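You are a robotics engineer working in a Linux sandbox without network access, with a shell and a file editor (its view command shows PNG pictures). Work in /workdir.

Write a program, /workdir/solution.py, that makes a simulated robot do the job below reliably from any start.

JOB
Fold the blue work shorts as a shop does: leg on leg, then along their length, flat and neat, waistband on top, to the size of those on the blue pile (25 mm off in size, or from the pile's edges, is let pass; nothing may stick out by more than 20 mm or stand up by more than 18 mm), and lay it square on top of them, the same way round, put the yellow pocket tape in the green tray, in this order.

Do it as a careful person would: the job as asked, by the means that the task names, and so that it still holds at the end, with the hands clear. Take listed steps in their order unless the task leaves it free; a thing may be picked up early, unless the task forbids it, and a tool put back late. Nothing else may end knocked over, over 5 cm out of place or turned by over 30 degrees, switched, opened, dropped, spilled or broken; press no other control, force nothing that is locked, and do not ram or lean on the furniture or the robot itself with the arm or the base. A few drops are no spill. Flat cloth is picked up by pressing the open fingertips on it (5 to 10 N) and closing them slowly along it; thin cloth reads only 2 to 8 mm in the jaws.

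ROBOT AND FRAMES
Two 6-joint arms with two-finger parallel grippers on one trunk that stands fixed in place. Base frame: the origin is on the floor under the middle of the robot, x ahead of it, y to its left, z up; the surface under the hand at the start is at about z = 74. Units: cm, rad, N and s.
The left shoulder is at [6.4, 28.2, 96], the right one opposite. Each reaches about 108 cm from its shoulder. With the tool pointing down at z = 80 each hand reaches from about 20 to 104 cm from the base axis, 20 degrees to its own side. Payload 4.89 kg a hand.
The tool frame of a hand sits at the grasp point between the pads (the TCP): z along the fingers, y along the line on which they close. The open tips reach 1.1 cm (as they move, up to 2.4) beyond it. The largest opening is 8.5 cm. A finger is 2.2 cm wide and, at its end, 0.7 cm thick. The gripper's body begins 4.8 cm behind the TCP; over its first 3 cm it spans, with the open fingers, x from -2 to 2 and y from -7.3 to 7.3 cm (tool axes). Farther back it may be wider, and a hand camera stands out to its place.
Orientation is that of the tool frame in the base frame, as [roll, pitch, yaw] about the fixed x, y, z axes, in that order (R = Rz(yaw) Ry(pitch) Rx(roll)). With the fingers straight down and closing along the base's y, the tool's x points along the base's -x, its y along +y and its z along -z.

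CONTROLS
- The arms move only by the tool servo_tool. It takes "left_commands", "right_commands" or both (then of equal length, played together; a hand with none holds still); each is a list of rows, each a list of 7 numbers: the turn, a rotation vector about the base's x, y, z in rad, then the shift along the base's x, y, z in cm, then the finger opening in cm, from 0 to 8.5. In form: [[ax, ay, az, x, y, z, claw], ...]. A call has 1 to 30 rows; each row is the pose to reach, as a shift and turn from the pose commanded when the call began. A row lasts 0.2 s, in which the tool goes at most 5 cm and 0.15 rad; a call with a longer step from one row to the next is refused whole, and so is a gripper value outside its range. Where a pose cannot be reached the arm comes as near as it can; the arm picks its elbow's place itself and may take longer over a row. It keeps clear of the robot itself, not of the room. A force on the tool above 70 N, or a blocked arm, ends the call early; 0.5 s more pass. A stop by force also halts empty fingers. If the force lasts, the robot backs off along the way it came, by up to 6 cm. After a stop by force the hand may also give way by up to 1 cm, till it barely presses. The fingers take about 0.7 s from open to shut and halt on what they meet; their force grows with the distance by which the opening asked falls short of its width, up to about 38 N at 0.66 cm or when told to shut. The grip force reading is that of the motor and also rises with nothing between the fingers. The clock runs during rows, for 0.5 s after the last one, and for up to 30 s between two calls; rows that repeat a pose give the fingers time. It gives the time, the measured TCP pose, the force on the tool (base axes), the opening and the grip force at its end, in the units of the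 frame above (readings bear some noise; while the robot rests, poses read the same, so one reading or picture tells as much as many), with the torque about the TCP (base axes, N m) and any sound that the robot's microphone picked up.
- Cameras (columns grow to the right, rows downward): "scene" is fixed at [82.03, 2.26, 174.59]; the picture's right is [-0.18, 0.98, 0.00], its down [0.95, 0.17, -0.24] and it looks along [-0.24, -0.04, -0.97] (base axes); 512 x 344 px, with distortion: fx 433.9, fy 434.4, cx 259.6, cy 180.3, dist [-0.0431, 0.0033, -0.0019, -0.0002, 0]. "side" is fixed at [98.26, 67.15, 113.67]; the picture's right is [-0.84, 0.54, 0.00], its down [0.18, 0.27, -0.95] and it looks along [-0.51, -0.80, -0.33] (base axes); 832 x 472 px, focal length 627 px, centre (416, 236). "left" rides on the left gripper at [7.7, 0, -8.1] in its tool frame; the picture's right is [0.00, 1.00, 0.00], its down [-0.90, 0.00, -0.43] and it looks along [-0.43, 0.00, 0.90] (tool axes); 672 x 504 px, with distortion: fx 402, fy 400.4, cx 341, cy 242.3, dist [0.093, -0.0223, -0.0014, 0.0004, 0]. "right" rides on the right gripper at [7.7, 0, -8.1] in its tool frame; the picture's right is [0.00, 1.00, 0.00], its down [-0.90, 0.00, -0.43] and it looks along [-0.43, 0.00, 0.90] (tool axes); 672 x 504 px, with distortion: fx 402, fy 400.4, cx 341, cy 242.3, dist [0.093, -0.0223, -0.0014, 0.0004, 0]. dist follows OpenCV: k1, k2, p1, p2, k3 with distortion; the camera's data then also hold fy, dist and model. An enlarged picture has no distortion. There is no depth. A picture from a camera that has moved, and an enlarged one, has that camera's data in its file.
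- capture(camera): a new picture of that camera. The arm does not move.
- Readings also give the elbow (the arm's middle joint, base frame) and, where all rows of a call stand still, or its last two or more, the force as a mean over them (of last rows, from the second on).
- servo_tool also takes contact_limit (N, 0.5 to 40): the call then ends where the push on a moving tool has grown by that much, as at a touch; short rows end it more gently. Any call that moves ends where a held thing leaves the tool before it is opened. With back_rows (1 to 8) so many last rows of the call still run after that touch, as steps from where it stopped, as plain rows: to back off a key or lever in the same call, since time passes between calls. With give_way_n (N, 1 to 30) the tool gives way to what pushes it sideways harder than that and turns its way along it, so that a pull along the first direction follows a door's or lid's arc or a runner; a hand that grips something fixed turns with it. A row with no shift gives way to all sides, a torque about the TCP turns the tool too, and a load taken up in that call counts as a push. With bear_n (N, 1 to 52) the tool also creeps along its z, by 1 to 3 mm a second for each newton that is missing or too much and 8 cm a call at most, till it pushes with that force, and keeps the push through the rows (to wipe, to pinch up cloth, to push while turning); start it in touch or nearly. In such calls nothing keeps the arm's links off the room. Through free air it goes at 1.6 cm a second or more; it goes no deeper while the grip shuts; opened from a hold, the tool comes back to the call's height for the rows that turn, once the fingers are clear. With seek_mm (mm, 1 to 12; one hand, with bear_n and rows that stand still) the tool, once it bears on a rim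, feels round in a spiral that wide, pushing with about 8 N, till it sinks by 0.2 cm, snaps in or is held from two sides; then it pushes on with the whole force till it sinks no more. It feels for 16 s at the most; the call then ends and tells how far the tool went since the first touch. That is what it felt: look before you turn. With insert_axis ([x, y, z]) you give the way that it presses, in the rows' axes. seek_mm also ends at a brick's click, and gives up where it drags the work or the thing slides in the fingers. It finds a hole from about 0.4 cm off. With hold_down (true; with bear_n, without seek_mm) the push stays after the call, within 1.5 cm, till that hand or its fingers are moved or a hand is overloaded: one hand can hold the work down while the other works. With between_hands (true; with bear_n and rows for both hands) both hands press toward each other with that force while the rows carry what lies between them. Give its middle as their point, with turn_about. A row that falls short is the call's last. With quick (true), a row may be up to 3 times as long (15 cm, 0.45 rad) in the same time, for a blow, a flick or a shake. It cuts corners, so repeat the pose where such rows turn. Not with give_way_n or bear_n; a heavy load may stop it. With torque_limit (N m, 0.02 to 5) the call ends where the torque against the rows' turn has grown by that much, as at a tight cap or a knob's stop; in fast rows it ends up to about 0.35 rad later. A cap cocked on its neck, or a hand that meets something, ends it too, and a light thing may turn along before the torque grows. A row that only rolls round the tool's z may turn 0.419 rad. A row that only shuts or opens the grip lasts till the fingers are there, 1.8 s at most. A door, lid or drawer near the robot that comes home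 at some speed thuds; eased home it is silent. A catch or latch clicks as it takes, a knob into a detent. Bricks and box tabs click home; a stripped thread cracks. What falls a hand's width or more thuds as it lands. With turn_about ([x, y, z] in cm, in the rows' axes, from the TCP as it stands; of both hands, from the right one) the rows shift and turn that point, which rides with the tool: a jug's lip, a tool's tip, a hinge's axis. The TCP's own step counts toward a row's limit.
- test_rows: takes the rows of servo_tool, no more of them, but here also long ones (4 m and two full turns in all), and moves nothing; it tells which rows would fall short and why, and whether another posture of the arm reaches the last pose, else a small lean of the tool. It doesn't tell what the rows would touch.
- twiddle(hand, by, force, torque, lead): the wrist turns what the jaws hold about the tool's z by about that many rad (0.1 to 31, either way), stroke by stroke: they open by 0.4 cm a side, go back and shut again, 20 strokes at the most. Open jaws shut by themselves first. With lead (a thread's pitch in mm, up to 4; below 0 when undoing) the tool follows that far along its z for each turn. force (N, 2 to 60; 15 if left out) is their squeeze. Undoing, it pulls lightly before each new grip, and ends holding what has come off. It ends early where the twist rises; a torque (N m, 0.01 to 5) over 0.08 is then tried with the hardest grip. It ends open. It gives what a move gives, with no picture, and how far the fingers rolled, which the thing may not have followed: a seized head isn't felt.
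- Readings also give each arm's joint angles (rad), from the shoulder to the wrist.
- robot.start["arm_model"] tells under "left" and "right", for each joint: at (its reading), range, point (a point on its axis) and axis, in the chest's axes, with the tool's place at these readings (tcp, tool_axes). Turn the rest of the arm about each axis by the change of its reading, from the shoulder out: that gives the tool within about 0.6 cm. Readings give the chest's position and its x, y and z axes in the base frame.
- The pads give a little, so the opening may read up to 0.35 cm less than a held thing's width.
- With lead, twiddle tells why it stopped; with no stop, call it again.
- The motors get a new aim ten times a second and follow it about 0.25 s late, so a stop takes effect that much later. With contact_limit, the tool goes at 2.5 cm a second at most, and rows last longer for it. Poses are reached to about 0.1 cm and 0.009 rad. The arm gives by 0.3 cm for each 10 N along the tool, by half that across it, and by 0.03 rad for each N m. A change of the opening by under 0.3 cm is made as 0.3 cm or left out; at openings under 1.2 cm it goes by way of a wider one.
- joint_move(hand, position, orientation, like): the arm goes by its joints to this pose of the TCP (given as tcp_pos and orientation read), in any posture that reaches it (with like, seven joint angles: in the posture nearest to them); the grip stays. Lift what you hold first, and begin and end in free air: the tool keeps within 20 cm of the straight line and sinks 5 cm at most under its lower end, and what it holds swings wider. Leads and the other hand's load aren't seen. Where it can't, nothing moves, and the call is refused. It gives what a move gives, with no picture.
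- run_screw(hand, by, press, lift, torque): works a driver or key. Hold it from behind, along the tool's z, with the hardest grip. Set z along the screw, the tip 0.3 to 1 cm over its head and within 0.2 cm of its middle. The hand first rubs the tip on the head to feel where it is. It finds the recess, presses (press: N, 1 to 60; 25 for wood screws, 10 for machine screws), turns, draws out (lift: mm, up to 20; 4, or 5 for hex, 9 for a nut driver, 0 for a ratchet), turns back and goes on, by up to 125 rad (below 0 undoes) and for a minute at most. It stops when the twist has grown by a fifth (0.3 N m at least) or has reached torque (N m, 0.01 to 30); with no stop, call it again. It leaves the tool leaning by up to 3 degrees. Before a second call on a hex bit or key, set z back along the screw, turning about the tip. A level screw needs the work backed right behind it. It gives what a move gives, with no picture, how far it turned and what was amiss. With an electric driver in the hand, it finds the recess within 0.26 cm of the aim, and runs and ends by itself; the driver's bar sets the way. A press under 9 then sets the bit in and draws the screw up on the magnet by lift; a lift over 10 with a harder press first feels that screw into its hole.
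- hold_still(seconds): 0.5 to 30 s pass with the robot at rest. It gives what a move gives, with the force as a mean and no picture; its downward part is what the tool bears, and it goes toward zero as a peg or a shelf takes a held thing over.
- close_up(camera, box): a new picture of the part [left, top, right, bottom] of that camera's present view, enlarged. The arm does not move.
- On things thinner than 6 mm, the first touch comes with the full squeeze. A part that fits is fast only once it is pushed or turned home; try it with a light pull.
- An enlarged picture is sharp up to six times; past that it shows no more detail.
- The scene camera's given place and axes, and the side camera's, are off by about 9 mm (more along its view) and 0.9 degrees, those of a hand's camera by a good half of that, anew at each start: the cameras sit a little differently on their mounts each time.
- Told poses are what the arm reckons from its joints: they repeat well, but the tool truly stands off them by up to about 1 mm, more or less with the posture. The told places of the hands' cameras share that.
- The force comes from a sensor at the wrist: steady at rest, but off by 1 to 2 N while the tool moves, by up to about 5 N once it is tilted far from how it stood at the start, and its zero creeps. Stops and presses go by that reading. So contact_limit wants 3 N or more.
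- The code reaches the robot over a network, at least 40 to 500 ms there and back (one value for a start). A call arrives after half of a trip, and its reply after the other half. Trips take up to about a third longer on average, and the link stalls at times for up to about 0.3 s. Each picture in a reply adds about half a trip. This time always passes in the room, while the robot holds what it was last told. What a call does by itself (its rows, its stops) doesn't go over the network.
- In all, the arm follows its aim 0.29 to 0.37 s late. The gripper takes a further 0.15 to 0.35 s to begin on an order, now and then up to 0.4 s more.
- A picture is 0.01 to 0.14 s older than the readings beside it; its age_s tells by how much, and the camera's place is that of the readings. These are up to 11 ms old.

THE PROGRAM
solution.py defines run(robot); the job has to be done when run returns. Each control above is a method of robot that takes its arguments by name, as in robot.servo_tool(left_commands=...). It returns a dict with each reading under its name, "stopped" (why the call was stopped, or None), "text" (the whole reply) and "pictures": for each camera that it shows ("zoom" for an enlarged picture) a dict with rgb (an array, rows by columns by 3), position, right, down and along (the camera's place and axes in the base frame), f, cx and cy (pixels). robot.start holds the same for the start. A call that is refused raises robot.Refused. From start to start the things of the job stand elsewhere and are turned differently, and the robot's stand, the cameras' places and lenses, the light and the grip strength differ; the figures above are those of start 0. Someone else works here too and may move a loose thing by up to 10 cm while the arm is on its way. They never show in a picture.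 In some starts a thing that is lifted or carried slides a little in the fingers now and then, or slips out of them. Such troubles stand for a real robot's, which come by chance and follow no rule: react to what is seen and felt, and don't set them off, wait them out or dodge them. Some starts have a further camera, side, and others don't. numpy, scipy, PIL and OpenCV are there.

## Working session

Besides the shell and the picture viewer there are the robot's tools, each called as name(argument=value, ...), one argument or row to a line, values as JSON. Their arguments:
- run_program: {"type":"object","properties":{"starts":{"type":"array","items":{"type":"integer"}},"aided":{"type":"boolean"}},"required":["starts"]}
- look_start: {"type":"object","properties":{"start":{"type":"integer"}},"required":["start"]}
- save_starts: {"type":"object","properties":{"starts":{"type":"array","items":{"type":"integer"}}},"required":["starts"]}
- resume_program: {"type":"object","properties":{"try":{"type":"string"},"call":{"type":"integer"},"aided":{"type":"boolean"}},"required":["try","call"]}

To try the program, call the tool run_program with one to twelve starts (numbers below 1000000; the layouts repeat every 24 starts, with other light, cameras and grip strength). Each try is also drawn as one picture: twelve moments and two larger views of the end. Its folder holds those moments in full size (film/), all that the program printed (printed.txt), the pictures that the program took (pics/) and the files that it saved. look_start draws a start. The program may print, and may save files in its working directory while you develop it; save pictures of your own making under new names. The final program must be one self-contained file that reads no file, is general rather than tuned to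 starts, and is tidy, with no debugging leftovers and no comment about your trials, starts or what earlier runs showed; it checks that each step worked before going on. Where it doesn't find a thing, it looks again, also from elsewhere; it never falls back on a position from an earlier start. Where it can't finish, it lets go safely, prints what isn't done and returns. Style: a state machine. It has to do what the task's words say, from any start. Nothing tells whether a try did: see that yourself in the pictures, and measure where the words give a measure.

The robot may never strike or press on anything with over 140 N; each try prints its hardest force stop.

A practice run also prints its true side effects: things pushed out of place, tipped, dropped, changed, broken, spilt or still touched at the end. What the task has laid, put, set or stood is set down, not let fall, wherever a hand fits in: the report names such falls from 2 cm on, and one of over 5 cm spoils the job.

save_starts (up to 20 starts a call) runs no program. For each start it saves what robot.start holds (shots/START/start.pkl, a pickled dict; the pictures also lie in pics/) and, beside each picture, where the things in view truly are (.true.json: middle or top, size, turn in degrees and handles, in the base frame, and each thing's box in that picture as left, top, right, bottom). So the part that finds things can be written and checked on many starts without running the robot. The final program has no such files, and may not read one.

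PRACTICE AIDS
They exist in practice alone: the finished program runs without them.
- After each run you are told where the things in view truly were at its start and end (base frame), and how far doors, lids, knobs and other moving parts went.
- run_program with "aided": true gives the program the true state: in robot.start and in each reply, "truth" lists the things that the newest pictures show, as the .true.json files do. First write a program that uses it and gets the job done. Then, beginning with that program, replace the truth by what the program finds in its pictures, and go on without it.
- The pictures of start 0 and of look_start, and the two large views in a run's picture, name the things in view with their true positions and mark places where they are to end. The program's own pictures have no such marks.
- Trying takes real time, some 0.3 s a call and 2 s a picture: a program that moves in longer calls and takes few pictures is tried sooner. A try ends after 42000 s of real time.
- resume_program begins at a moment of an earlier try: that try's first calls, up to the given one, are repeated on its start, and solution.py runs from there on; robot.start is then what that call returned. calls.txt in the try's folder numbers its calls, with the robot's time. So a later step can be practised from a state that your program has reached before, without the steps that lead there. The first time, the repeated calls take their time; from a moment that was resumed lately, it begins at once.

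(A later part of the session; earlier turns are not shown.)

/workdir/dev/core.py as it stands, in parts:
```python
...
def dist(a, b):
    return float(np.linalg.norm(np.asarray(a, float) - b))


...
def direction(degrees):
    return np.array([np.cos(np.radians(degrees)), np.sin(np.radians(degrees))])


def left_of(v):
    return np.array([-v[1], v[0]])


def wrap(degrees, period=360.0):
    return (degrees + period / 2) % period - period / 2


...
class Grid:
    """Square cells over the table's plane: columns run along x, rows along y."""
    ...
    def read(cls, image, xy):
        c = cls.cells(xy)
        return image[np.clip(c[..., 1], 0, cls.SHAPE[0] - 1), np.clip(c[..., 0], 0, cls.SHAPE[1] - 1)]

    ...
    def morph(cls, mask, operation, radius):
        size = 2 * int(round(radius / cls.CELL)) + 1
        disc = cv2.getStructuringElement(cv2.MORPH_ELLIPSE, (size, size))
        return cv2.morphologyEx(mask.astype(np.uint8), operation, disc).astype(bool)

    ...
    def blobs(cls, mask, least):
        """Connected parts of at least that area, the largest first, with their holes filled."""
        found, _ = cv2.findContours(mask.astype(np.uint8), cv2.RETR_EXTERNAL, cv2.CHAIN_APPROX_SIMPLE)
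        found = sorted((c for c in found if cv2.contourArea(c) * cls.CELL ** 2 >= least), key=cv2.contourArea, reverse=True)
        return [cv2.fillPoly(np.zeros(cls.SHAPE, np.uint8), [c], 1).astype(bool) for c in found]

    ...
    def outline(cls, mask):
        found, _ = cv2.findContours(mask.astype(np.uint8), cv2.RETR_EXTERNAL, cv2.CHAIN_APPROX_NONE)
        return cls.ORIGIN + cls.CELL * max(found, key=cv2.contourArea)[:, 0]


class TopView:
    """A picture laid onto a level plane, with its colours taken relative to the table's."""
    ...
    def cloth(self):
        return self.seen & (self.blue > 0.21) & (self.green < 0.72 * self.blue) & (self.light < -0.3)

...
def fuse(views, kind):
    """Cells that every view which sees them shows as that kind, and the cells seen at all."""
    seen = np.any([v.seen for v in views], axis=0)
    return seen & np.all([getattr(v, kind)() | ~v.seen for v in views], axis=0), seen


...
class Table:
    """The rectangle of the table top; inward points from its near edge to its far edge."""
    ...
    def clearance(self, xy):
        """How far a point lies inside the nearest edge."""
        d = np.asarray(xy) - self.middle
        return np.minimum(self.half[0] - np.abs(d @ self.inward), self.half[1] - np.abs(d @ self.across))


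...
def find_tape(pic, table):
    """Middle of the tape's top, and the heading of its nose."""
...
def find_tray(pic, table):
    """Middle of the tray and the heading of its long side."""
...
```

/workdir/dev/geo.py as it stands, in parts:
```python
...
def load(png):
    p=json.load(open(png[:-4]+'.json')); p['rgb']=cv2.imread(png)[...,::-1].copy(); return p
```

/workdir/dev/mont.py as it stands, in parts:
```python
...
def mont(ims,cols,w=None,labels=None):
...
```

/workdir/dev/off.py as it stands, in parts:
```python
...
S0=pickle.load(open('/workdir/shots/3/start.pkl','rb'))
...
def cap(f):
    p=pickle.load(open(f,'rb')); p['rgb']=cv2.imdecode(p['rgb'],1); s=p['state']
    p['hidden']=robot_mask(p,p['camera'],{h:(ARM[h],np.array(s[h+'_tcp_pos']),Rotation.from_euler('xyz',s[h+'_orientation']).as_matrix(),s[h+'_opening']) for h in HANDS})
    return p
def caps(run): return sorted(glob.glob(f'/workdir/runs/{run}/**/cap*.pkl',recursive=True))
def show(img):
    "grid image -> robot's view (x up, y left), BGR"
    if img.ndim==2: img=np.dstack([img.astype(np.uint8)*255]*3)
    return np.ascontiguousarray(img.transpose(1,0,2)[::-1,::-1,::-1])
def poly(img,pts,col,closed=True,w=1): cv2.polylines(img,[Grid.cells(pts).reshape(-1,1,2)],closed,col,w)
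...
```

```bash
cd /workdir; cat dev/dbg.py; echo ------; cat dev/off.py; echo ------; cat dev/e3.py; echo -----; cat dev/mont.py; echo ----; cat dev/e2.py
```

```text
import time, pickle
np.set_printoptions(precision=1, suppress=True, linewidth=220)
T0 = time.time()
class Spy:
    """dev only: logs every call"""
    def __init__(s, robot):
        s.r = robot; s.start = robot.start; s.Refused = robot.Refused; s.n = 0; s.last = robot.start; s.truth = robot.start.get('truth')
        print('abs', time.time())
    def shorts(s):
        for t in s.truth or []:
            if 'own_corners' in t: return t
    def __getattr__(s, name):
        def call(**kw):
            r = getattr(s.r, name)(**kw); s.n += 1
            s.truth = r.get('truth', s.truth)
            if name == 'capture':
                p = dict(r['pictures'][kw['camera']]); l = s.last
                p['state'] = {k: v for k, v in l.items() if k.startswith(('left_', 'right_'))}; p['truth'] = s.truth; p['camera'] = kw['camera']
                p['rgb'] = cv2.imencode('.png', p['rgb'])[1]
                pickle.dump(p, open('cap%03d.pkl' % s.n, 'wb'))
                print('  #%d capture %s' % (s.n, kw['camera']), flush=True)
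            elif 'left_tcp_pos' in r:
                s.last = r
                n = len(kw.get('left_commands', kw.get('right_commands', [])))
                print('  #%d %s rows %d wall %.0f t %.1f' % (s.n, name[:5], n, time.time() - T0, r['time']), r['stopped'] or '',
                      *['%s %s F%s o%.2f g%.0f' % (h[0].upper(), np.array(r[h + '_tcp_pos']), np.array(r[h + '_wrist_force']), r[h + '_opening'], r[h + '_finger_force']) for h in HANDS], flush=True)
                for line in r['text'].split('\n'):
                    if any(w in line for w in ('out of reach', 'short by', 'sound', 'heard', 'slip', 'left the')): print('     !', line[:220])
                t = s.shorts()
                if t: print('       own', np.array(t['own_corners']).tolist(), 'neck', t['neck'], 'top', t['top_z'], 'open', t['lies_open'])
            return r
        return call
------
import sys,pickle,glob,re; sys.path.insert(0,'/workdir/dev')
from core import *
from mont import mont
np.set_printoptions(precision=1,suppress=True,linewidth=220)
S0=pickle.load(open('/workdir/shots/3/start.pkl','rb'))
ARM={h:Arm(S0,h) for h in HANDS}
def cap(f):
    p=pickle.load(open(f,'rb')); p['rgb']=cv2.imdecode(p['rgb'],1); s=p['state']
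    p['hidden']=robot_mask(p,p['camera'],{h:(ARM[h],np.array(s[h+'_tcp_pos']),Rotation.from_euler('xyz',s[h+'_orientation']).as_matrix(),s[h+'_opening']) for h in HANDS})
    return p
def caps(run): return sorted(glob.glob(f'/workdir/runs/{run}/**/cap*.pkl',recursive=True))
def show(img):
    "grid image -> robot's view (x up, y left), BGR"
    if img.ndim==2: img=np.dstack([img.astype(np.uint8)*255]*3)
    return np.ascontiguousarray(img.transpose(1,0,2)[::-1,::-1,::-1])
def poly(img,pts,col,closed=True,w=1): cv2.polylines(img,[Grid.cells(pts).reshape(-1,1,2)],closed,col,w)
def dot(img,p,col,r=4): cv2.circle(img,tuple(int(v) for v in Grid.cells(np.asarray(p)[:2])),r,col,-1)
------
def run(robot):
    robot = Spy(robot); b = Body(robot)
    for x, z, tilt in ((46, 128, -12), (58, 134, 18)):
        b.play({h: b.track(h).to([x, 27 * b.arm[h].side, z], tool(0, tilt), step=9).wait(1) for h in HANDS})
        for h in HANDS: b.capture(h)
    b.capture('scene')
    print('abs', time.time())
-----
import sys,cv2,numpy as np
def mont(ims,cols,w=None,labels=None):
    out=[]
    H=max(int(i.shape[0]*(w or i.shape[1])/i.shape[1]) for i in ims); W=w or max(i.shape[1] for i in ims)
    for k,i in enumerate(ims):
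        if w: i=cv2.resize(i,(w,int(i.shape[0]*w/i.shape[1])),interpolation=cv2.INTER_AREA)
        c=np.zeros((H,W,3),np.uint8); c[:i.shape[0],:i.shape[1]]=i if i.ndim==3 else i[...,None]
        if labels: cv2.putText(c,str(labels[k]),(4,16),0,0.55,(0,0,255),2)
        out.append(c)
    while len(out)%cols: out.append(np.zeros((H,W,3),np.uint8))
    return np.vstack([np.hstack(out[r:r+cols]) for r in range(0,len(out),cols)])
if __name__=='__main__':
    o,cols,w=sys.argv[1],int(sys.argv[2]),int(sys.argv[3])
    fs=sys.argv[4:]
    cv2.imwrite(o,mont([cv2.imread(f) for f in fs],cols,w,['/'.join(f.split('/')[-3:]).replace('pics/','').replace('.png','')[-28:] for f in fs]))
----
def run(robot):
    b=Bot(robot); print('abs',time.time())
    t=shorts(b); c=np.array(t['centre']); k={76.5:0,77.6:2,74.2:3}[round(c[0],1)]
    cs=sorted(t['corners'],key=lambda q:q[0]); 
    q=np.array({0:cs[0],2:cs[-1],3:max(cs,key=lambda q:q[1])}[k])
    u=(c-q)[:2]; u/=np.linalg.norm(u); g=q[:2]+2.5*u
    A,B=('right','left') if k==2 else ('left','right')
    yaw=(np.degrees(np.arctan2(u[1],u[0]))+90)%180-90
    R=rz(yaw)@DOWN
    look=lambda h:([42,-38 if h=='right' else 38,108],rz(45 if h=='right' else -45)@ry(-65)@DOWN,8.5)
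    b.move('pre',**{A:([g[0],g[1],86],R,4.5),B:look(B)})
    pinch(b,A,g,R)
    H=np.array([70,5,158.])
    b.move('lift',**{A:([g[0],g[1],100],R)})
    b.move('hang',**{A:(H,aim(A,H,75))},hold=3)
    b.cap(B); b.cap('side')
    for rep in range(2):
        oc=np.array(shorts(b)['own_corners']); i=np.argmin(oc[:,2]); lo=oc[i]; print('lowest',i,lo)
        g=lo+[0,0,3.0]; R=aim(B,g,55); 
        back=R[:,2].copy(); back[2]=0; back/=np.linalg.norm(back)
        b.move('pre',**{B:(g-12*back,R,8.5)})
        b.cap(B)
        oc=np.array(shorts(b)['own_corners']); g=oc[i]+[0,0,3.0]
        b.move('in',**{B:(g+back*0.5,R,8.5)},step=3)
        b.move('close',**{B:(None,None,0)})
        b.cap(B)
        if rep==0:
            b.move('lower',**{A:(H+[0,25 if A=='left' else -25,-40],aim(A,H,60)),B:(g+[0,-10 if A=='left' else 10,25],None)})
            b.move('open',**{A:(None,None,8.5)})
            b.move('swap',**{A:look(A)})
            b.move('hang',**{B:(H,aim(B,H,75))},hold=3)
            A,B=B,A
            b.cap(B); b.cap('side')
    pl=np.array([80,32,122.]);pr=np.array([80,-18,122.])
    b.move('level',left=(pl,aim('left',pl,50)),right=(pr,aim('right',pr,50)))
    b.move('stretch',left=(pl+[0,15,0],None),right=(pr+[0,-15,0],None),step=1,kw=dict(contact_limit=4))
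    b.cap('side'); b.cap('scene')
    print('abs',time.time())
```

View /workdir/start0/pics/000_scene.png

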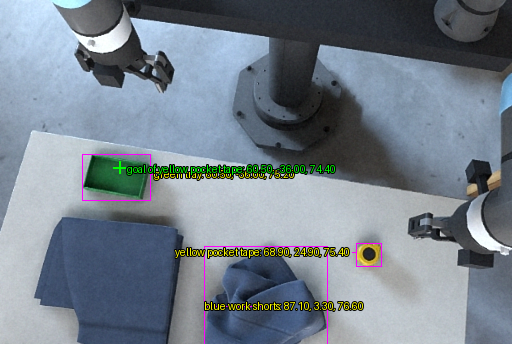

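```bash
cd /workdir; ls shots/3 shots/3/pics; cat shots/3/pics/*scene.true.json; ls runs/005_start15 runs/005_start15/pics runs/005_start15/film
```

```text
shots/3:
pics
start.pkl

shots/3/pics:
000_left.json
000_left.png
000_left.true.json
000_right.json
000_right.png
000_right.true.json
000_scene.json
000_scene.png
000_scene.true.json
000_side.json
000_side.png
000_side.true.json
{"time_s": 0.0, "things": [{"name": "blue work shorts", "centre": [76.5, -0.6, 76.6], "corners": [[61.3, 5.2, 75.1], [74.3, -12.1, 77.2], [90.2, -9.8, 74.5], [81.5, 13.0, 75.0]], "top_z": 82.0, "own_corners": [[80.3, 6.5, 74.1], [78.5, -11.1, 74.1], [76.2, 0.5, 76.1], [79.3, 1.0, 76.8]], "lies_open": 0.21, "neck": [81.5, 5.8, 76.4], "box": [211, 65, 316, 170]}, {"name": "yellow pocket tape", "centre": [70.3, 31.2, 75.4], "size": [5.0, 4.8, 2.8], "yaw": 158.0, "tilt": 0, "foot_top_z": [74.0, 76.8], "box": [127, 121, 151, 141]}, {"name": "green tray", "top": [55.5, -36.0, 74.4], "size": [13.0, 7.6], "yaw": -90.0}, {"name": "green tray", "centre": [55.5, -36.0, 75.2], "size": [14.0, 8.5, 2.4], "yaw": -90.0, "tilt": 0, "foot_top_z": [74.0, 76.4], "box": [374, 179, 434, 217]}, {"name": "folded blue work shorts", "centre": [85.7, -34.5, 76.4], "size": [31.7, 27.8, 1.6], "yaw": -90.0, "tilt": 0, "foot_top_z": [75.6, 77.2], "box": [335, 34, 431, 135]}, {"name": "folded blue work shorts", "centre": [84.9, -34.6, 74.8], "size": [31.7, 27.8, 1.6], "yaw": -93.0, "tilt": 0, "foot_top_z": [73.7, 75.8], "box": [331, 33, 433, 137]}]}runs/005_start15:
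calls.txt
film
film.png
pics
printed.txt
solution.py

runs/005_start15/film:
00_0s.png
01_6s.png
02_12s.png
03_18s.png
04_25s.png
05_33s.png
06_41s.png
07_48s.png
08_56s.png
09_63s.png
10_64s.png
11_65s.png

runs/005_start15/pics:
000_left.json
000_left.png
000_right.json
000_right.png
000_scene.json
000_scene.png
000_side.json
000_side.png
009_right.json
009_right.png
010_side.json
010_side.png
012_right.json
012_right.png
016_right.json
016_right.png
023_left.json
023_left.png
024_side.json
024_side.png
026_left.json
026_left.png
030_left.json
030_left.png
035_side.json
035_side.png
036_scene.json
036_scene.png
```

```bash
cd /workdir; python3 dev/mont.py dev/m1.png 3 620 runs/005_start15/pics/035_side.png runs/005_start3/pics/*35_side.png runs/005_start15/pics/024_side.png runs/005_start15/pics/010_side.png runs/005_start15/pics/009_right.png runs/005_start15/pics/023_left.png 2>&1 | tail -3; ls runs/005_start3/pics runs/005_start9/pics | tr '\n' ' '
```

```text
    H=max(int(i.shape[0]*(w or i.shape[1])/i.shape[1]) for i in ims); W=w or max(i.shape[1] for i in ims)
              ^^^^^^^
AttributeError: 'NoneType' object has no attribute 'shape'
runs/005_start3/pics: 000_left.json 000_left.png 000_right.json 000_right.png 000_scene.json 000_scene.png 000_side.json 000_side.png 008_right.json 008_right.png 009_side.json 009_side.png 012_right.json 012_right.png 016_right.json 016_right.png 023_left.json 023_left.png 024_side.json 024_side.png 026_left.json 026_left.png 030_left.json 030_left.png 034_side.json 034_side.png 035_scene.json 035_scene.png  runs/005_start9/pics: 000_left.json 000_left.png 000_right.json 000_right.png 000_scene.json 000_scene.png 000_side.json 000_side.png 009_left.json 009_left.png 010_side.json 010_side.png 012_left.json 012_left.png 016_left.json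 016_left.png 023_right.json 023_right.png 024_side.json 024_side.png 026_right.json 026_right.png 030_right.json 030_right.png 035_side.json 035_side.png 036_scene.json 036_scene.png 
```

```bash
cd /workdir; python3 dev/mont.py dev/m1.png 3 620 runs/005_start15/pics/035_side.png runs/005_start3/pics/034_side.png runs/005_start9/pics/035_side.png runs/005_start15/pics/010_side.png runs/005_start15/pics/009_right.png runs/005_start15/pics/023_left.png 2>&1 | tail -3
```

```text
(no output)
```

View /workdir/dev/m1.png

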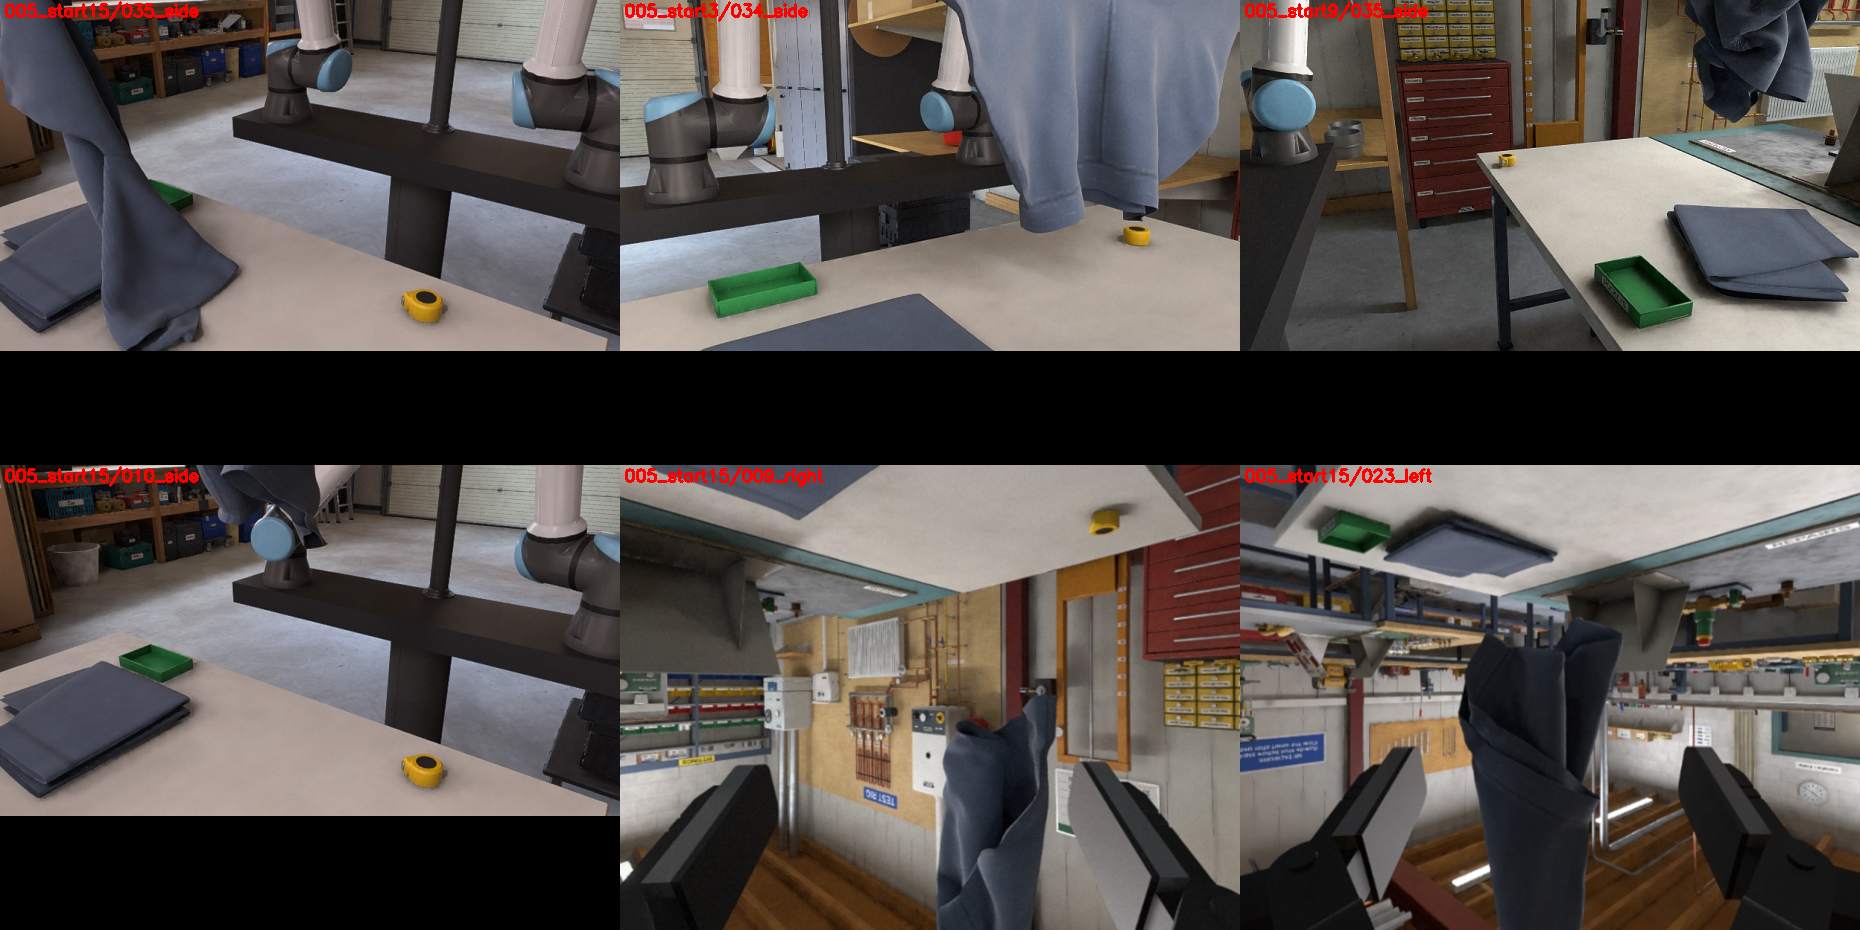

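```bash
cd /workdir; cat > dev/t1.py <<'EOF'
from off import *
import json
for n in range(24):
    th={}
    for cam in ('scene','side','left','right'):
        try:
            for t in json.load(open(f'/workdir/shots/{n}/pics/000_{cam}.true.json'))['things']:
                if t['name'].startswith('folded'):
                    if t['centre'][2]>76: th['pile']=t
                elif 'centre' in t: th[t['name']]=t
        except FileNotFoundError: pass
    p=th.get('pile'); tr=th.get('green tray'); h=th.get('blue work shorts'); tp=th.get('yellow pocket tape')
    s=f'{n:2d} '
    if p:
        c=np.array(p['centre'][:2]); a=direction(p['yaw']+90); l=left_of(a)
        pts={'NL':c-10*a+11*l,'FL':c+10*a+11*l,'Fmid':c+13*a+4*l}
        s+=f"pile {c} yaw {p['yaw']+90:5.0f} L:NL {dist(pts['NL'],[6,42]):5.1f} L:FL {dist(pts['FL'],[6,42]):5.1f} R:Fmid {dist(pts['Fmid'],[6,-42]):5.1f} "
    if tr: s+=f" tray {tr['centre'][:2]} x0 {tr['centre'][0]-8.5:.0f} yl {tr['centre'][1]+85.5:.0f}"
    if h: s+=f" heap {h['centre'][:2]}"
    if tp: s+=f" tape {tp['centre'][:2]}"
    print(s)
EOF
cd dev; python3 t1.py
```

```text
 0  tray [60.5, -36.0] x0 52 yl 50 heap [87.1, 3.3] tape [68.9, 24.9]
 1  tray [60.5, -41.0] x0 52 yl 44 heap [76.9, -0.4] tape [72.4, 29.3]
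 2  tray [70.5, -26.0] x0 62 yl 60 heap [91.5, 17.5] tape [86.3, 52.1]
 3 pile [ 85.7 -34.5] yaw     0 L:NL  95.6 L:FL 111.1 R:Fmid  93.4  tray [55.5, -36.0] x0 47 yl 50 heap [76.5, -0.6] tape [70.3, 31.2]
 4  tray [60.5, -26.0] x0 52 yl 60 heap [77.9, 15.9] tape [68.1, 47.7]
 5 pile [ 90.5 -31.7] yaw     6 L:NL  97.3 L:FL 111.9 R:Fmid  98.3  tray [65.5, -36.0] x0 57 yl 50 heap [88.6, 5.3] tape [63.4, 28.0]
 6 pile [ 58.4 -33.8] yaw    12 L:NL  78.3 L:FL  86.9 R:Fmid  66.0  tray [30.5, -31.0] x0 22 yl 54 heap [46.7, 5.7] tape [48.3, 32.2]
 7 pile [ 59.6 -32.2] yaw   -34 L:NL  78.7 L:FL  98.1 R:Fmid  66.9  heap [84.2, 0.5] tape [89.7, 21.2]
 8 pile [ 60.2 -34.6] yaw   -37 L:NL  81.3 L:FL 100.9 R:Fmid  67.0  tray [42.1, -15.2] x0 34 yl 70 heap [84.7, -3.9] tape [91.8, 33.6]
 9 pile [ 87.7 -30.8] yaw    11 L:NL  94.6 L:FL 107.7 R:Fmid  95.3  tray [65.5, -36.0] x0 57 yl 50 heap [77.6, -0.5] tape [63.3, 34.0]
10 pile [ 84.1 -39.5] yaw    -8 L:NL  98.2 L:FL 114.9 R:Fmid  91.6  tray [60.5, -41.0] x0 52 yl 44 heap [81.2, -0.4] tape [58.5, 14.7]
11 pile [ 65.3 -42.7] yaw     5 L:NL  88.9 L:FL  99.9 R:Fmid  72.0  tray [40.5, -41.0] x0 32 yl 44 heap [58.1, 1.4] tape [53.1, 22.7]
12 pile [ 82.1 -37.1] yaw   -18 L:NL  95.9 L:FL 114.3 R:Fmid  89.8  tray [55.5, -36.0] x0 47 yl 50 heap [78.3, 5.8] tape [63.5, 36.3]
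13 pile [ 84.9 -35.3] yaw    -8 L:NL  95.9 L:FL 112.9 R:Fmid  92.8  tray [55.5, -36.0] x0 47 yl 50 heap [81.3, 4.2] tape [54.1, 13.7]
14  tray [65.5, -26.0] x0 57 yl 60 heap [90.3, 14.0] tape [62.9, 45.3]
15 pile [ 82.1 -30.8] yaw     1 L:NL  90.5 L:FL 105.7 R:Fmid  90.4  tray [60.5, -36.0] x0 52 yl 50 heap [74.2, 2.3] tape [61.9, 26.0]
16  tray [60.5, -41.0] x0 52 yl 44 heap [74.3, 0.9] tape [67.5, 37.8]
17 pile [ 76.9 -26.6] yaw    11 L:NL  83.9 L:FL  96.5 R:Fmid  85.7  tray [55.5, -31.0] x0 47 yl 54 heap [79.1, 6.2] tape [65.0, 30.6]
18  tray [60.5, -26.0] x0 52 yl 60 heap [75.4, 16.9] tape [76.2, 41.4]
19 pile [ 85.  -36.7] yaw   -16 L:NL  97.6 L:FL 115.9 R:Fmid  92.8  tray [55.5, -36.0] x0 47 yl 50 heap [75.6, 7.8] tape [70.5, 32.5]
20  tray [65.5, -26.0] x0 57 yl 60 heap [86.5, 16.5] tape [75.9, 34.9]
21 pile [ 69.5 -34.7] yaw     1 L:NL  84.7 L:FL  98.3 R:Fmid  77.3  tray [40.5, -41.0] x0 32 yl 44 heap [60.2, 0.4] tape [41.1, 24.2]
22 pile [ 84.5 -25.3] yaw     6 L:NL  88.5 L:FL 103.3 R:Fmid  93.6  tray [60.5, -31.0] x0 52 yl 54 heap [84.6, 5.6] tape [61.1, 31.7]
23 pile [ 91.  -40.9] yaw    24 L:NL 104.9 L:FL 113.0 R:Fmid  95.8  tray [65.5, -41.0] x0 57 yl 44 heap [89.9, -2.8] tape [77.0, 24.3]
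```

```bash
cd /workdir; cat > dev/t2.py <<'EOF'
from off import *
import json,time
def truth(n):
    th={}
    for cam in ('scene','side','left','right'):
        try:
            for t in json.load(open(f'/workdir/shots/{n}/pics/000_{cam}.true.json'))['things']:
                if t['name'].startswith('folded'):
                    if t['centre'][2]>76: th['pile']=t
                elif 'centre' in t: th[t['name']]=t
        except FileNotFoundError: pass
    return th
if __name__=='__main__':
  ims=[]
  for n in (0,1,2,5,6,7,8,9,11,17,22,23):
    P=[cap(f) for f in caps(f'006_start{n}')]; P=[p for p in P if p['camera']!='scene']
    th=truth(n)
    for p in P:
        for t in p['truth'] or []:
            if 'centre' in t and not t['name'].startswith('folded'): th.setdefault(t['name'],t)
    t0=time.time(); V=[TopView(p) for p in P]; T=Table(V)
    tp=[find_tape(p,T) for p in P]; tr=[find_tray(p,T) for p in P]
    print(n,'t %.1f'%(time.time()-t0),'yaw %.1f'%T.yaw,'near %.1f'%((T.middle-T.half[0]*T.inward)@T.inward),'half',T.half,'left %.1f'%(T.middle@T.across+T.half[1]),
      '| tape err',[ (r[0]-th['yellow pocket tape']['centre'][:2], round(wrap(r[1]-th['yellow pocket tape']['yaw']))) for r in tp if r] if 'yellow pocket tape' in th else tp,
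      '| tray',[(r[0]-th['green tray']['centre'][:2],round(r[1])) for r in tr if r] if 'green tray' in th else '?')
    V=[TopView(p,76,T.mask) for p in P]
    c,seen=fuse(V,'cloth'); img=np.zeros(Grid.SHAPE+(3,),np.uint8)
    for v in V: img[v.seen]=v.rgb[v.seen]
    img=np.ascontiguousarray(img); poly(img,Grid.outline(T.mask),(255,0,0))
    for b in Grid.blobs(Grid.morph(c&(T.clearance(Grid.XY)>-1),cv2.MORPH_OPEN,0.5),50): poly(img,Grid.outline(b),(0,255,0))
    ims.append(show(img))
  cv2.imwrite('/workdir/dev/m1.png',mont(ims,4,470))
EOF
cd dev; python3 t2.py | sed 's/array//g'
```

```text
0 t 0.4 yaw 0.0 near 51.6 half [30.8 55.2] left 49.1 | tape err [(([-0.2,  0.1]), -20), (([-0.4,  0.2]), -21)] | tray [(([-0.4, -0.2]), 90)]
1 t 0.3 yaw 0.0 near 51.9 half [30.8 55.2] left 43.5 | tape err [(([-0.4, -0.1]), -147), (([-0.7, -0.1]), -151)] | tray [(([-0.1, -0.8]), 90)]
2 t 0.3 yaw 0.0 near 62.5 half [31.2 55.5] left 58.8 | tape err [(([0.7, 0.2]), -52)] | tray [(([ 0.6, -0.4]), 90), (([-0.1, -0.2]), 90)]
5 t 0.3 yaw -1.0 near 56.7 half [30. 54.] left 49.5 | tape err [(([ 0.4, -0.8]), 125)] | tray [(([-1.8,  0.5]), 90)]
6 t 0.3 yaw 0.5 near 22.5 half [30.8 54.8] left 53.5 | tape err [(([-0.4,  0.1]), -47)] | tray [(([0. , 0.4]), 90)]
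7 t 0.3 yaw -45.6 near 31.6 half [31.  55.2] left 104.4 | tape err [(([ 0.2, -0.2]), -63), (([ 0. , -0.5]), -62), (([0.8, 1.7]), -39)] | tray ?
8 t 0.3 yaw -45.4 near 32.9 half [30.2 54.8] left 103.9 | tape err [(([ 0.6, -0.2]), 32), (([ 0.8, -0.9]), 38)] | tray [(([-0.5,  0.4]), 45)]
9 t 0.3 yaw -0.3 near 57.6 half [30.2 55.2] left 50.0 | tape err [(([0.5, 0.9]), -46)] | tray [(([-0.8,  0. ]), 90)]
11 t 0.3 yaw -0.3 near 33.2 half [30.2 55. ] left 44.5 | tape err [(([-0. ,  0.2]), -41)] | tray [(([ 0.4, -0.1]), 90)]
17 t 0.3 yaw 0.2 near 47.3 half [31.  54.8] left 53.4 | tape err [(([ 0.3, -0.2]), 27)] | tray [(([0.5, 0. ]), 90)]
22 t 0.3 yaw 0.4 near 52.4 half [30.8 54.2] left 52.3 | tape err [(([-0.2, -0.5]), 89)] | tray [(([-0.2,  0.2]), 90)]
23 t 0.3 yaw 0.2 near 56.9 half [30.8 54.2] left 42.6 | tape err [(([ 0.2, -1.3]), 98), (([-0.3, -0.8]), 107)] | tray [(([-0.6,  0.1]), 90)]
```

View /workdir/dev/m1.png

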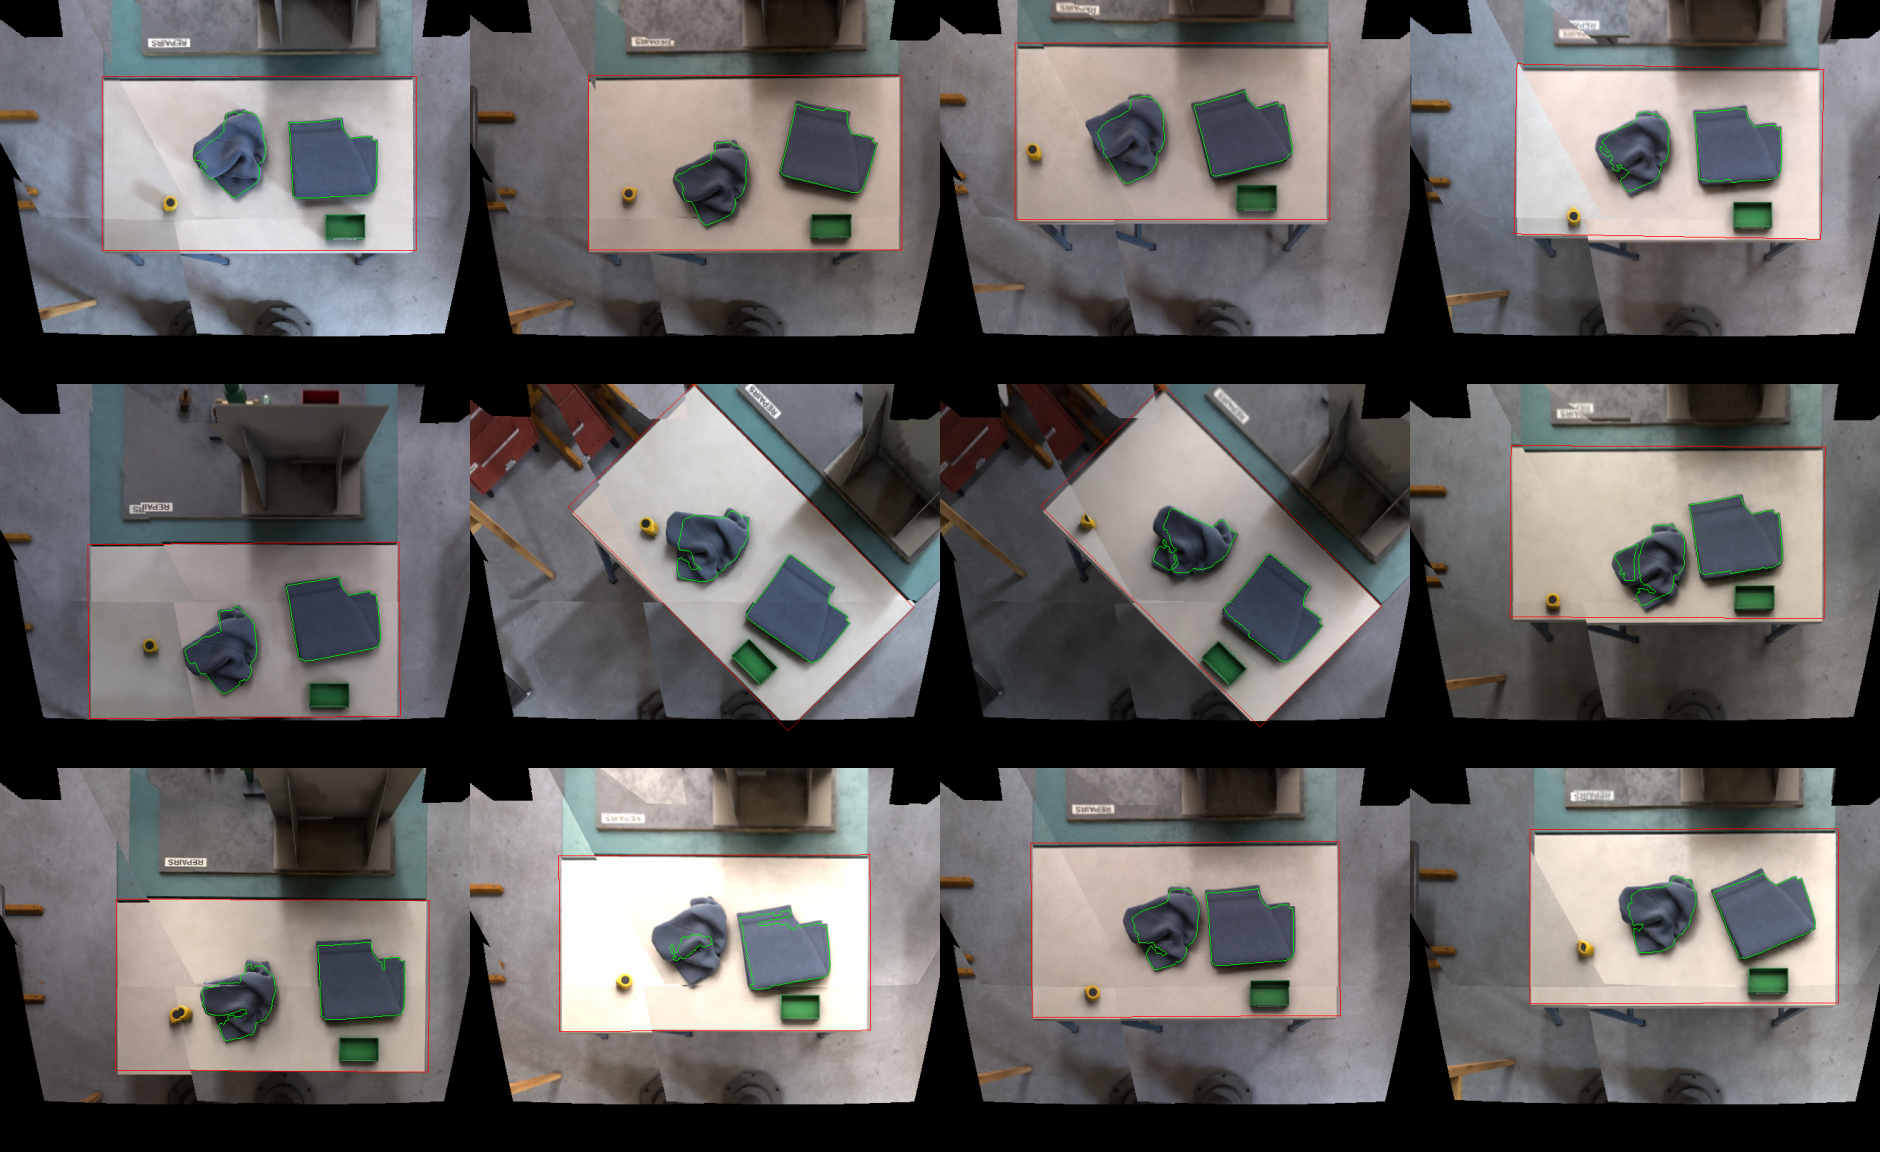

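```bash
cd /workdir; for s in 3 15 9; do echo == $s; grep -E "own|hang|lowest|stretch" runs/005_start$s/printed.txt | cut -c1-230 | awk 'NR<=26' | grep -A1 -E "hang|lowest|stretch" | grep -v '^--' | head -14; done; echo; grep -E "own|hang" runs/004_start3/printed.txt | cut -c1-200 | head -12; python3 - <<'EOF'
import json,glob
z=set()
for f in glob.glob('/workdir/shots/*/pics/*.true.json'):
    for t in json.load(open(f))['things']:
        if 'tape' in t['name'] or ('tray' in t['name'] and 'foot_top_z' in t): z.add((t['name'],tuple(t['foot_top_z'])))
print(z)
EOF
```

```text
== 3
hang wall 662 t 15.9 None ('l', [70.02, 5.02, 158.0], [-2.8, -1.9, -2.9], 0.52, 29.9) ('r', [42.01, -38.02, 108.0], [0.0, -0.5, 1.3], 8.53, 0.0) []
     {'centre': [73.6, 4.2, 131.0], 'corners': [[61.4, 5.8, 110.1], [70.0, -6.6, 115.1], [85.8, 0.9, 121.1], [76.3, 14.2, 125.8]], 'top_z': 160.5, 'own_corners': [[74.9, 12.9, 146.8], [62.7, 6.3, 109.8], [70.5, 9.4, 108.8], [76.4,
lowest 2 [ 70.5   9.4 108.8]
     {'centre': [75.2, 3.2, 131.0], 'corners': [[66.4, 7.4, 109.9], [69.8, -7.4, 115.4], [86.4, -3.5, 121.8], [80.7, 12.1, 125.8]], 'top_z': 160.5, 'own_corners': [[75.2, 12.4, 146.6], [67.6, 6.6, 108.8], [75.7, 8.2, 108.5], [79.1
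hang wall 1623 t 37.6 None ('l', [41.95, 38.05, 107.98], [-2.6, -2.4, 0.4], 8.47, 0.1) ('r', [69.97, 4.92, 158.05], [-0.3, 0.4, -0.6], 0.23, 41.7) []
     {'centre': [74.5, 6.4, 127.7], 'corners': [[63.6, 5.0, 117.0], [82.2, -1.3, 118.1], [86.3, 8.8, 111.6], [63.1, 12.2, 150.5]], 'top_z': 160.8, 'own_corners': [[73.0, 4.5, 100.6], [71.6, 7.8, 155.4], [69.8, 2.8, 118.6], [80.3, 
lowest 0 [ 73.    4.5 100.6]
     {'centre': [73.1, 7.0, 127.7], 'corners': [[61.2, 7.3, 117.6], [79.0, -1.2, 117.8], [84.5, 8.5, 111.8], [65.5, 15.5, 108.2]], 'top_z': 160.8, 'own_corners': [[69.8, 5.9, 100.7], [71.6, 7.8, 155.4], [67.5, 3.4, 118.9], [77.8, 
== 15
hang wall 862 t 17.7 None ('l', [69.95, 5.03, 158.04], [-0.7, -0.3, -4.1], 0.48, 40.0) ('r', [42.01, -37.99, 108.01], [0.4, -1.3, 0.3], 8.53, 0.1) []
     {'centre': [71.9, 4.7, 133.7], 'corners': [[63.2, 8.1, 106.6], [66.2, -6.7, 125.6], [84.0, 5.5, 139.1], [82.0, 12.3, 117.2]], 'top_z': 160.0, 'own_corners': [[76.5, 4.1, 110.7], [64.1, 6.8, 106.0], [76.3, -2.6, 139.4], [72.4,
lowest 1 [ 64.1   6.8 106. ]
     {'centre': [71.9, 4.8, 133.6], 'corners': [[62.7, 9.0, 106.1], [64.4, -5.5, 125.3], [84.1, 5.2, 139.1], [82.7, 11.5, 117.2]], 'top_z': 159.9, 'own_corners': [[76.7, 3.6, 110.6], [64.0, 8.5, 106.0], [76.1, -2.9, 139.4], [72.3,
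hang wall 1752 t 40.5 None ('l', [41.99, 37.94, 108.03], [0.1, -0.5, -1.2], 8.53, 0.1) ('r', [69.98, 4.99, 158.08], [0.9, -2.2, -3.2], 0.24, 39.5) []
     {'centre': [70.6, 6.9, 123.2], 'corners': [[67.3, 12.8, 101.4], [60.9, 0.4, 109.8], [82.4, 0.9, 140.9], [79.5, 13.8, 98.7]], 'top_z': 160.4, 'own_corners': [[79.0, 6.6, 94.3], [73.6, 6.4, 156.1], [75.8, 13.2, 120.9], [64.3, 1
lowest 0 [79.   6.6 94.3]
     {'centre': [70.8, 7.1, 123.2], 'corners': [[67.9, 13.2, 101.4], [61.1, 0.8, 109.7], [82.1, 0.7, 140.8], [80.3, 13.9, 98.9]], 'top_z': 160.4, 'own_corners': [[79.4, 6.8, 94.4], [73.6, 6.4, 156.1], [76.1, 13.4, 121.0], [64.6, 2
== 9
hang wall 778 t 16.8 None ('l', [42.02, 37.98, 107.98], [-0.9, -0.3, 0.4], 8.52, 0.1) ('r', [70.01, 4.92, 158.01], [-4.0, -0.7, -2.8], 0.4, 43.7) []
     {'centre': [73.3, 5.6, 132.1], 'corners': [[63.0, 6.5, 137.3], [73.2, -4.5, 119.0], [84.3, 3.9, 117.9], [74.4, 15.9, 136.1]], 'top_z': 157.9, 'own_corners': [[77.3, 8.2, 103.0], [67.3, 13.1, 134.8], [69.3, 10.9, 137.7], [75.1
lowest 0 [ 77.3   8.2 103. ]
     {'centre': [73.1, 5.9, 132.0], 'corners': [[62.8, 7.7, 137.5], [72.1, -3.6, 117.8], [83.7, 2.5, 117.9], [74.9, 16.0, 136.2]], 'top_z': 157.9, 'own_corners': [[76.9, 8.3, 103.0], [67.7, 13.8, 135.0], [69.5, 11.2, 137.7], [73.8
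hang wall 1539 t 37.9 None ('l', [70.05, 4.93, 158.03], [-0.9, 0.5, 0.5], 0.0, 28.5) ('r', [41.99, -38.01, 107.98], [-2.4, -0.2, 0.0], 8.52, 0.0) []
     {'centre': [69.5, -18.5, 77.9], 'corners': [[59.0, -21.9, 74.1], [73.7, -30.1, 76.9], [82.7, -12.0, 76.0], [65.3, -4.5, 74.1]], 'top_z': 84.9, 'own_corners': [[79.1, -11.8, 74.1], [65.9, -5.7, 74.1], [59.9, -14.3, 74.1], [73.
lowest 0 [ 79.1 -11.8  74.1]
     {'centre': [70.7, -17.2, 77.1], 'corners': [[59.0, -20.3, 74.6], [73.9, -29.3, 76.9], [83.6, -11.8, 75.8], [67.4, -2.5, 74.1]], 'top_z': 84.1, 'own_corners': [[79.8, -11.5, 74.1], [68.0, -3.8, 74.1], [60.3, -13.4, 74.1], [73.

[{'name': 'blue work shorts', 'centre': [76.5, -0.6, 76.6], 'corners': [[61.3, 5.2, 75.1], [74.3, -12.1, 77.2], [90.2, -9.8, 74.5], [81.5, 13.0, 75.0]], 'top_z': 82.0, 'own_corners': [[80.3, 6.5, 74.1
     {'centre': [76.5, -0.6, 76.6], 'corners': [[61.3, 5.2, 75.1], [74.3, -12.1, 77.2], [90.2, -9.8, 74.5], [81.5, 13.0, 75.0]], 'top_z': 82.0, 'own_corners': [[80.3, 6.5, 74.1], [78.5, -11.1, 74.1], 
     {'centre': [76.5, -0.6, 76.6], 'corners': [[61.3, 5.2, 75.1], [74.3, -12.1, 77.2], [90.2, -9.8, 74.5], [81.5, 13.0, 75.0]], 'top_z': 82.0, 'own_corners': [[80.3, 6.5, 74.1], [78.5, -11.1, 74.1], 
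     {'centre': [76.5, -0.6, 76.6], 'corners': [[61.3, 5.2, 75.1], [74.3, -12.1, 77.2], [90.2, -9.8, 74.5], [81.5, 13.0, 75.0]], 'top_z': 82.0, 'own_corners': [[80.3, 6.5, 74.1], [78.5, -11.1, 74.1], 
     {'centre': [76.5, -0.6, 76.6], 'corners': [[61.3, 5.2, 75.1], [74.3, -12.1, 77.2], [90.2, -9.8, 74.5], [81.5, 13.0, 75.0]], 'top_z': 82.0, 'own_corners': [[80.3, 6.5, 74.1], [78.5, -11.1, 74.1], 
down wall 114 t 11.4 stopped in row 4 (left hand): the force on the tool changed by as much as was asked; the commanded pose now lies on the row's line, as far along as the tool got ('l', [72.08, 3.99
     {'centre': [76.3, -0.5, 76.2], 'corners': [[61.4, 5.5, 75.1], [71.6, -11.2, 77.0], [90.2, -9.8, 74.6], [81.4, 13.1, 75.0]], 'top_z': 81.6, 'own_corners': [[80.3, 6.5, 74.1], [78.5, -11.1, 74.1], 
     {'centre': [76.3, -0.5, 76.2], 'corners': [[61.5, 5.6, 75.1], [71.4, -10.9, 76.9], [90.2, -9.8, 74.6], [81.1, 13.4, 75.2]], 'top_z': 81.1, 'own_corners': [[80.3, 6.5, 74.1], [78.5, -11.1, 74.1], 
     {'centre': [76.3, -0.5, 76.2], 'corners': [[61.5, 5.6, 75.1], [71.4, -10.9, 76.9], [90.2, -9.8, 74.6], [81.1, 13.4, 75.2]], 'top_z': 81.1, 'own_corners': [[80.3, 6.5, 74.1], [78.5, -11.1, 74.1], 
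     {'centre': [73.2, 2.8, 89.8], 'corners': [[62.4, -6.0, 80.0], [80.9, -11.5, 74.2], [87.0, 3.0, 75.5], [62.8, 13.5, 94.6]], 'top_z': 109.4, 'own_corners': [[67.8, 3.9, 74.2], [80.1, -10.4, 74.2], 
     {'centre': [74.0, 2.9, 89.7], 'corners': [[63.4, -1.4, 78.6], [80.9, -11.5, 74.2], [83.5, 11.2, 79.5], [63.4, 13.0, 93.8]], 'top_z': 109.3, 'own_corners': [[69.4, 3.2, 74.2], [80.1, -10.4, 74.2],
     {'centre': [79.5, 4.8, 132.7], 'corners': [[68.4, 11.7, 136.0], [76.7, -4.0, 116.7], [86.5, -3.1, 108.9], [84.5, 16.2, 124.2]], 'top_z': 151.8, 'own_corners': [[80.3, 3.5, 114.0], [85.3, -2.4, 10
{('green tray', (74.0, 76.4)), ('yellow pocket tape', (74.0, 76.8))}
```

```bash
cd /workdir; python3 - <<'EOF'
import re
for s in (3,15,9):
    print('==',s)
    L=open(f'runs/005_start{s}/printed.txt').read().split('\n')
    for i,l in enumerate(L):
        if l.startswith(('hang','stretch','level')):
            m=re.search(r"'own_corners': (\[\[.*?\]\]).*'neck': (\[.*?\])",L[i+1])
            print(l.split()[0], re.findall(r"\('([lr])', (\[.*?\])",l), m.groups() if m else None)
EOF
```

```text
== 3
hang [('l', '[70.02, 5.02, 158.0]'), ('r', '[42.01, -38.02, 108.0]')] ('[[74.9, 12.9, 146.8], [62.7, 6.3, 109.8], [70.5, 9.4, 108.8], [76.4, 6.8, 118.4]]', '[78.6, -1.3, 116.0]')
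hang [('l', '[41.95, 38.05, 107.98]'), ('r', '[69.97, 4.92, 158.05]')] ('[[73.0, 4.5, 100.6], [71.6, 7.8, 155.4], [69.8, 2.8, 118.6], [80.3, 9.3, 102.5]]', '[83.5, 0.7, 114.2]')
level [('l', '[80.03, 31.94, 122.05]'), ('r', '[80.02, -17.94, 121.98]')] ('[[82.9, 31.9, 117.3], [81.3, -16.1, 118.5], [83.3, -16.1, 81.5], [83.1, 17.0, 78.2]]', '[85.8, 1.4, 80.7]')
stretch [('l', '[79.96, 38.46, 122.03]'), ('r', '[80.02, -24.48, 122.09]')] ('[[82.4, 37.3, 117.5], [81.3, -22.7, 118.5], [81.3, -7.2, 86.1], [82.8, 15.2, 84.3]]', '[82.0, 4.8, 88.1]')
== 15
hang [('l', '[69.95, 5.03, 158.04]'), ('r', '[42.01, -37.99, 108.01]')] ('[[76.5, 4.1, 110.7], [64.1, 6.8, 106.0], [76.3, -2.6, 139.4], [72.4, -1.9, 148.2]]', '[70.3, 2.7, 154.4]')
hang [('l', '[41.99, 37.94, 108.03]'), ('r', '[69.98, 4.99, 158.08]')] ('[[79.0, 6.6, 94.3], [73.6, 6.4, 156.1], [75.8, 13.2, 120.9], [64.3, 1.7, 97.6]]', '[63.8, 7.7, 111.2]')
level [('l', '[79.92, 32.02, 122.08]'), ('r', '[80.0, -18.0, 122.07]')] ('[[86.3, 3.1, 74.2], [82.7, -17.9, 118.6], [73.4, -11.8, 84.3], [73.1, -7.2, 74.2]]', '[77.2, -19.3, 77.3]')
stretch [('l', '[80.07, 46.94, 121.9]'), ('r', '[79.99, -33.02, 121.92]')] ('[[86.5, 2.6, 74.1], [82.7, -32.9, 118.4], [69.0, -27.1, 84.9], [73.0, -7.3, 74.3]]', '[76.7, -19.9, 77.4]')
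== 9
hang [('l', '[42.02, 37.98, 107.98]'), ('r', '[70.01, 4.92, 158.01]')] ('[[77.3, 8.2, 103.0], [67.3, 13.1, 134.8], [69.3, 10.9, 137.7], [75.1, -3.3, 113.3]]', '[68.2, 3.7, 127.6]')
hang [('l', '[70.05, 4.93, 158.03]'), ('r', '[41.99, -38.01, 107.98]')] ('[[79.1, -11.8, 74.1], [65.9, -5.7, 74.1], [59.9, -14.3, 74.1], [73.3, -30.1, 77.8]]', '[66.9, -24.4, 74.9]')
level [('l', '[80.14, 32.05, 122.01]'), ('r', '[80.17, -17.88, 120.81]')] ('[[88.2, -11.2, 95.5], [79.2, -10.7, 111.4], [74.8, -12.0, 118.9], [92.5, -20.5, 100.3]]', '[78.0, -18.6, 106.4]')
stretch [('l', '[79.96, 46.99, 121.96]'), ('r', '[80.0, -33.04, 122.0]')] ('[[88.0, -27.0, 96.6], [79.1, -25.9, 112.6], [74.7, -27.1, 120.1], [92.4, -36.1, 101.5]]', '[77.9, -33.7, 107.5]')
```

```bash
cd /workdir/dev; grep -n "def pinch" -A16 lib0.py; python3 - <<'EOF'
from off import *
print(S0['arm_model']['left']['range'])
ims=[]
for n in (17,9,8,7):
    P=[cap(f) for f in caps(f'006_start{n}')]; P=[p for p in P if p['camera']!='scene']
    T=Table([TopView(p) for p in P])
    for p in P:
        v=TopView(p,76,T.mask); img=v.rgb.copy(); img[~v.seen]//=3
        c=v.cloth(); img[c&~Grid.morph(c,cv2.MORPH_ERODE,0.25)]=(0,255,0)
        ims.append(show(img)[90:420,60:600])
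cv2.imwrite('m1.png',mont(ims,4,470))
EOF
```

```text
55:def pinch(b,h,xy,R,w=4.5,z=76.4,tag='pinch'):
56-    p=np.array([xy[0],xy[1],z])
57-    P=[]; p0=b.pos(h); n=int(np.ceil(np.linalg.norm(p-p0)/2.5))
58-    P=[(p0+(p-p0)*k/n,R,w) for k in range(1,n+1)]+[(p,R,w)]
59-    b.path({h:P},tag+' down')
60-    b.path({h:[(p+[0,0,0.05*k],R,g) for k,g in enumerate((w*.75,w*.5,w*.25,0,0,0,0))]},tag+' close')
[[-2.96706, 2.96706], [-1.65806, 1.95477], [0.0, 0.0], [0.03491, 2.86234], [-1.15192, 4.76475], [-2.96706, 2.96706], [-3.05433, 3.05433]]
```

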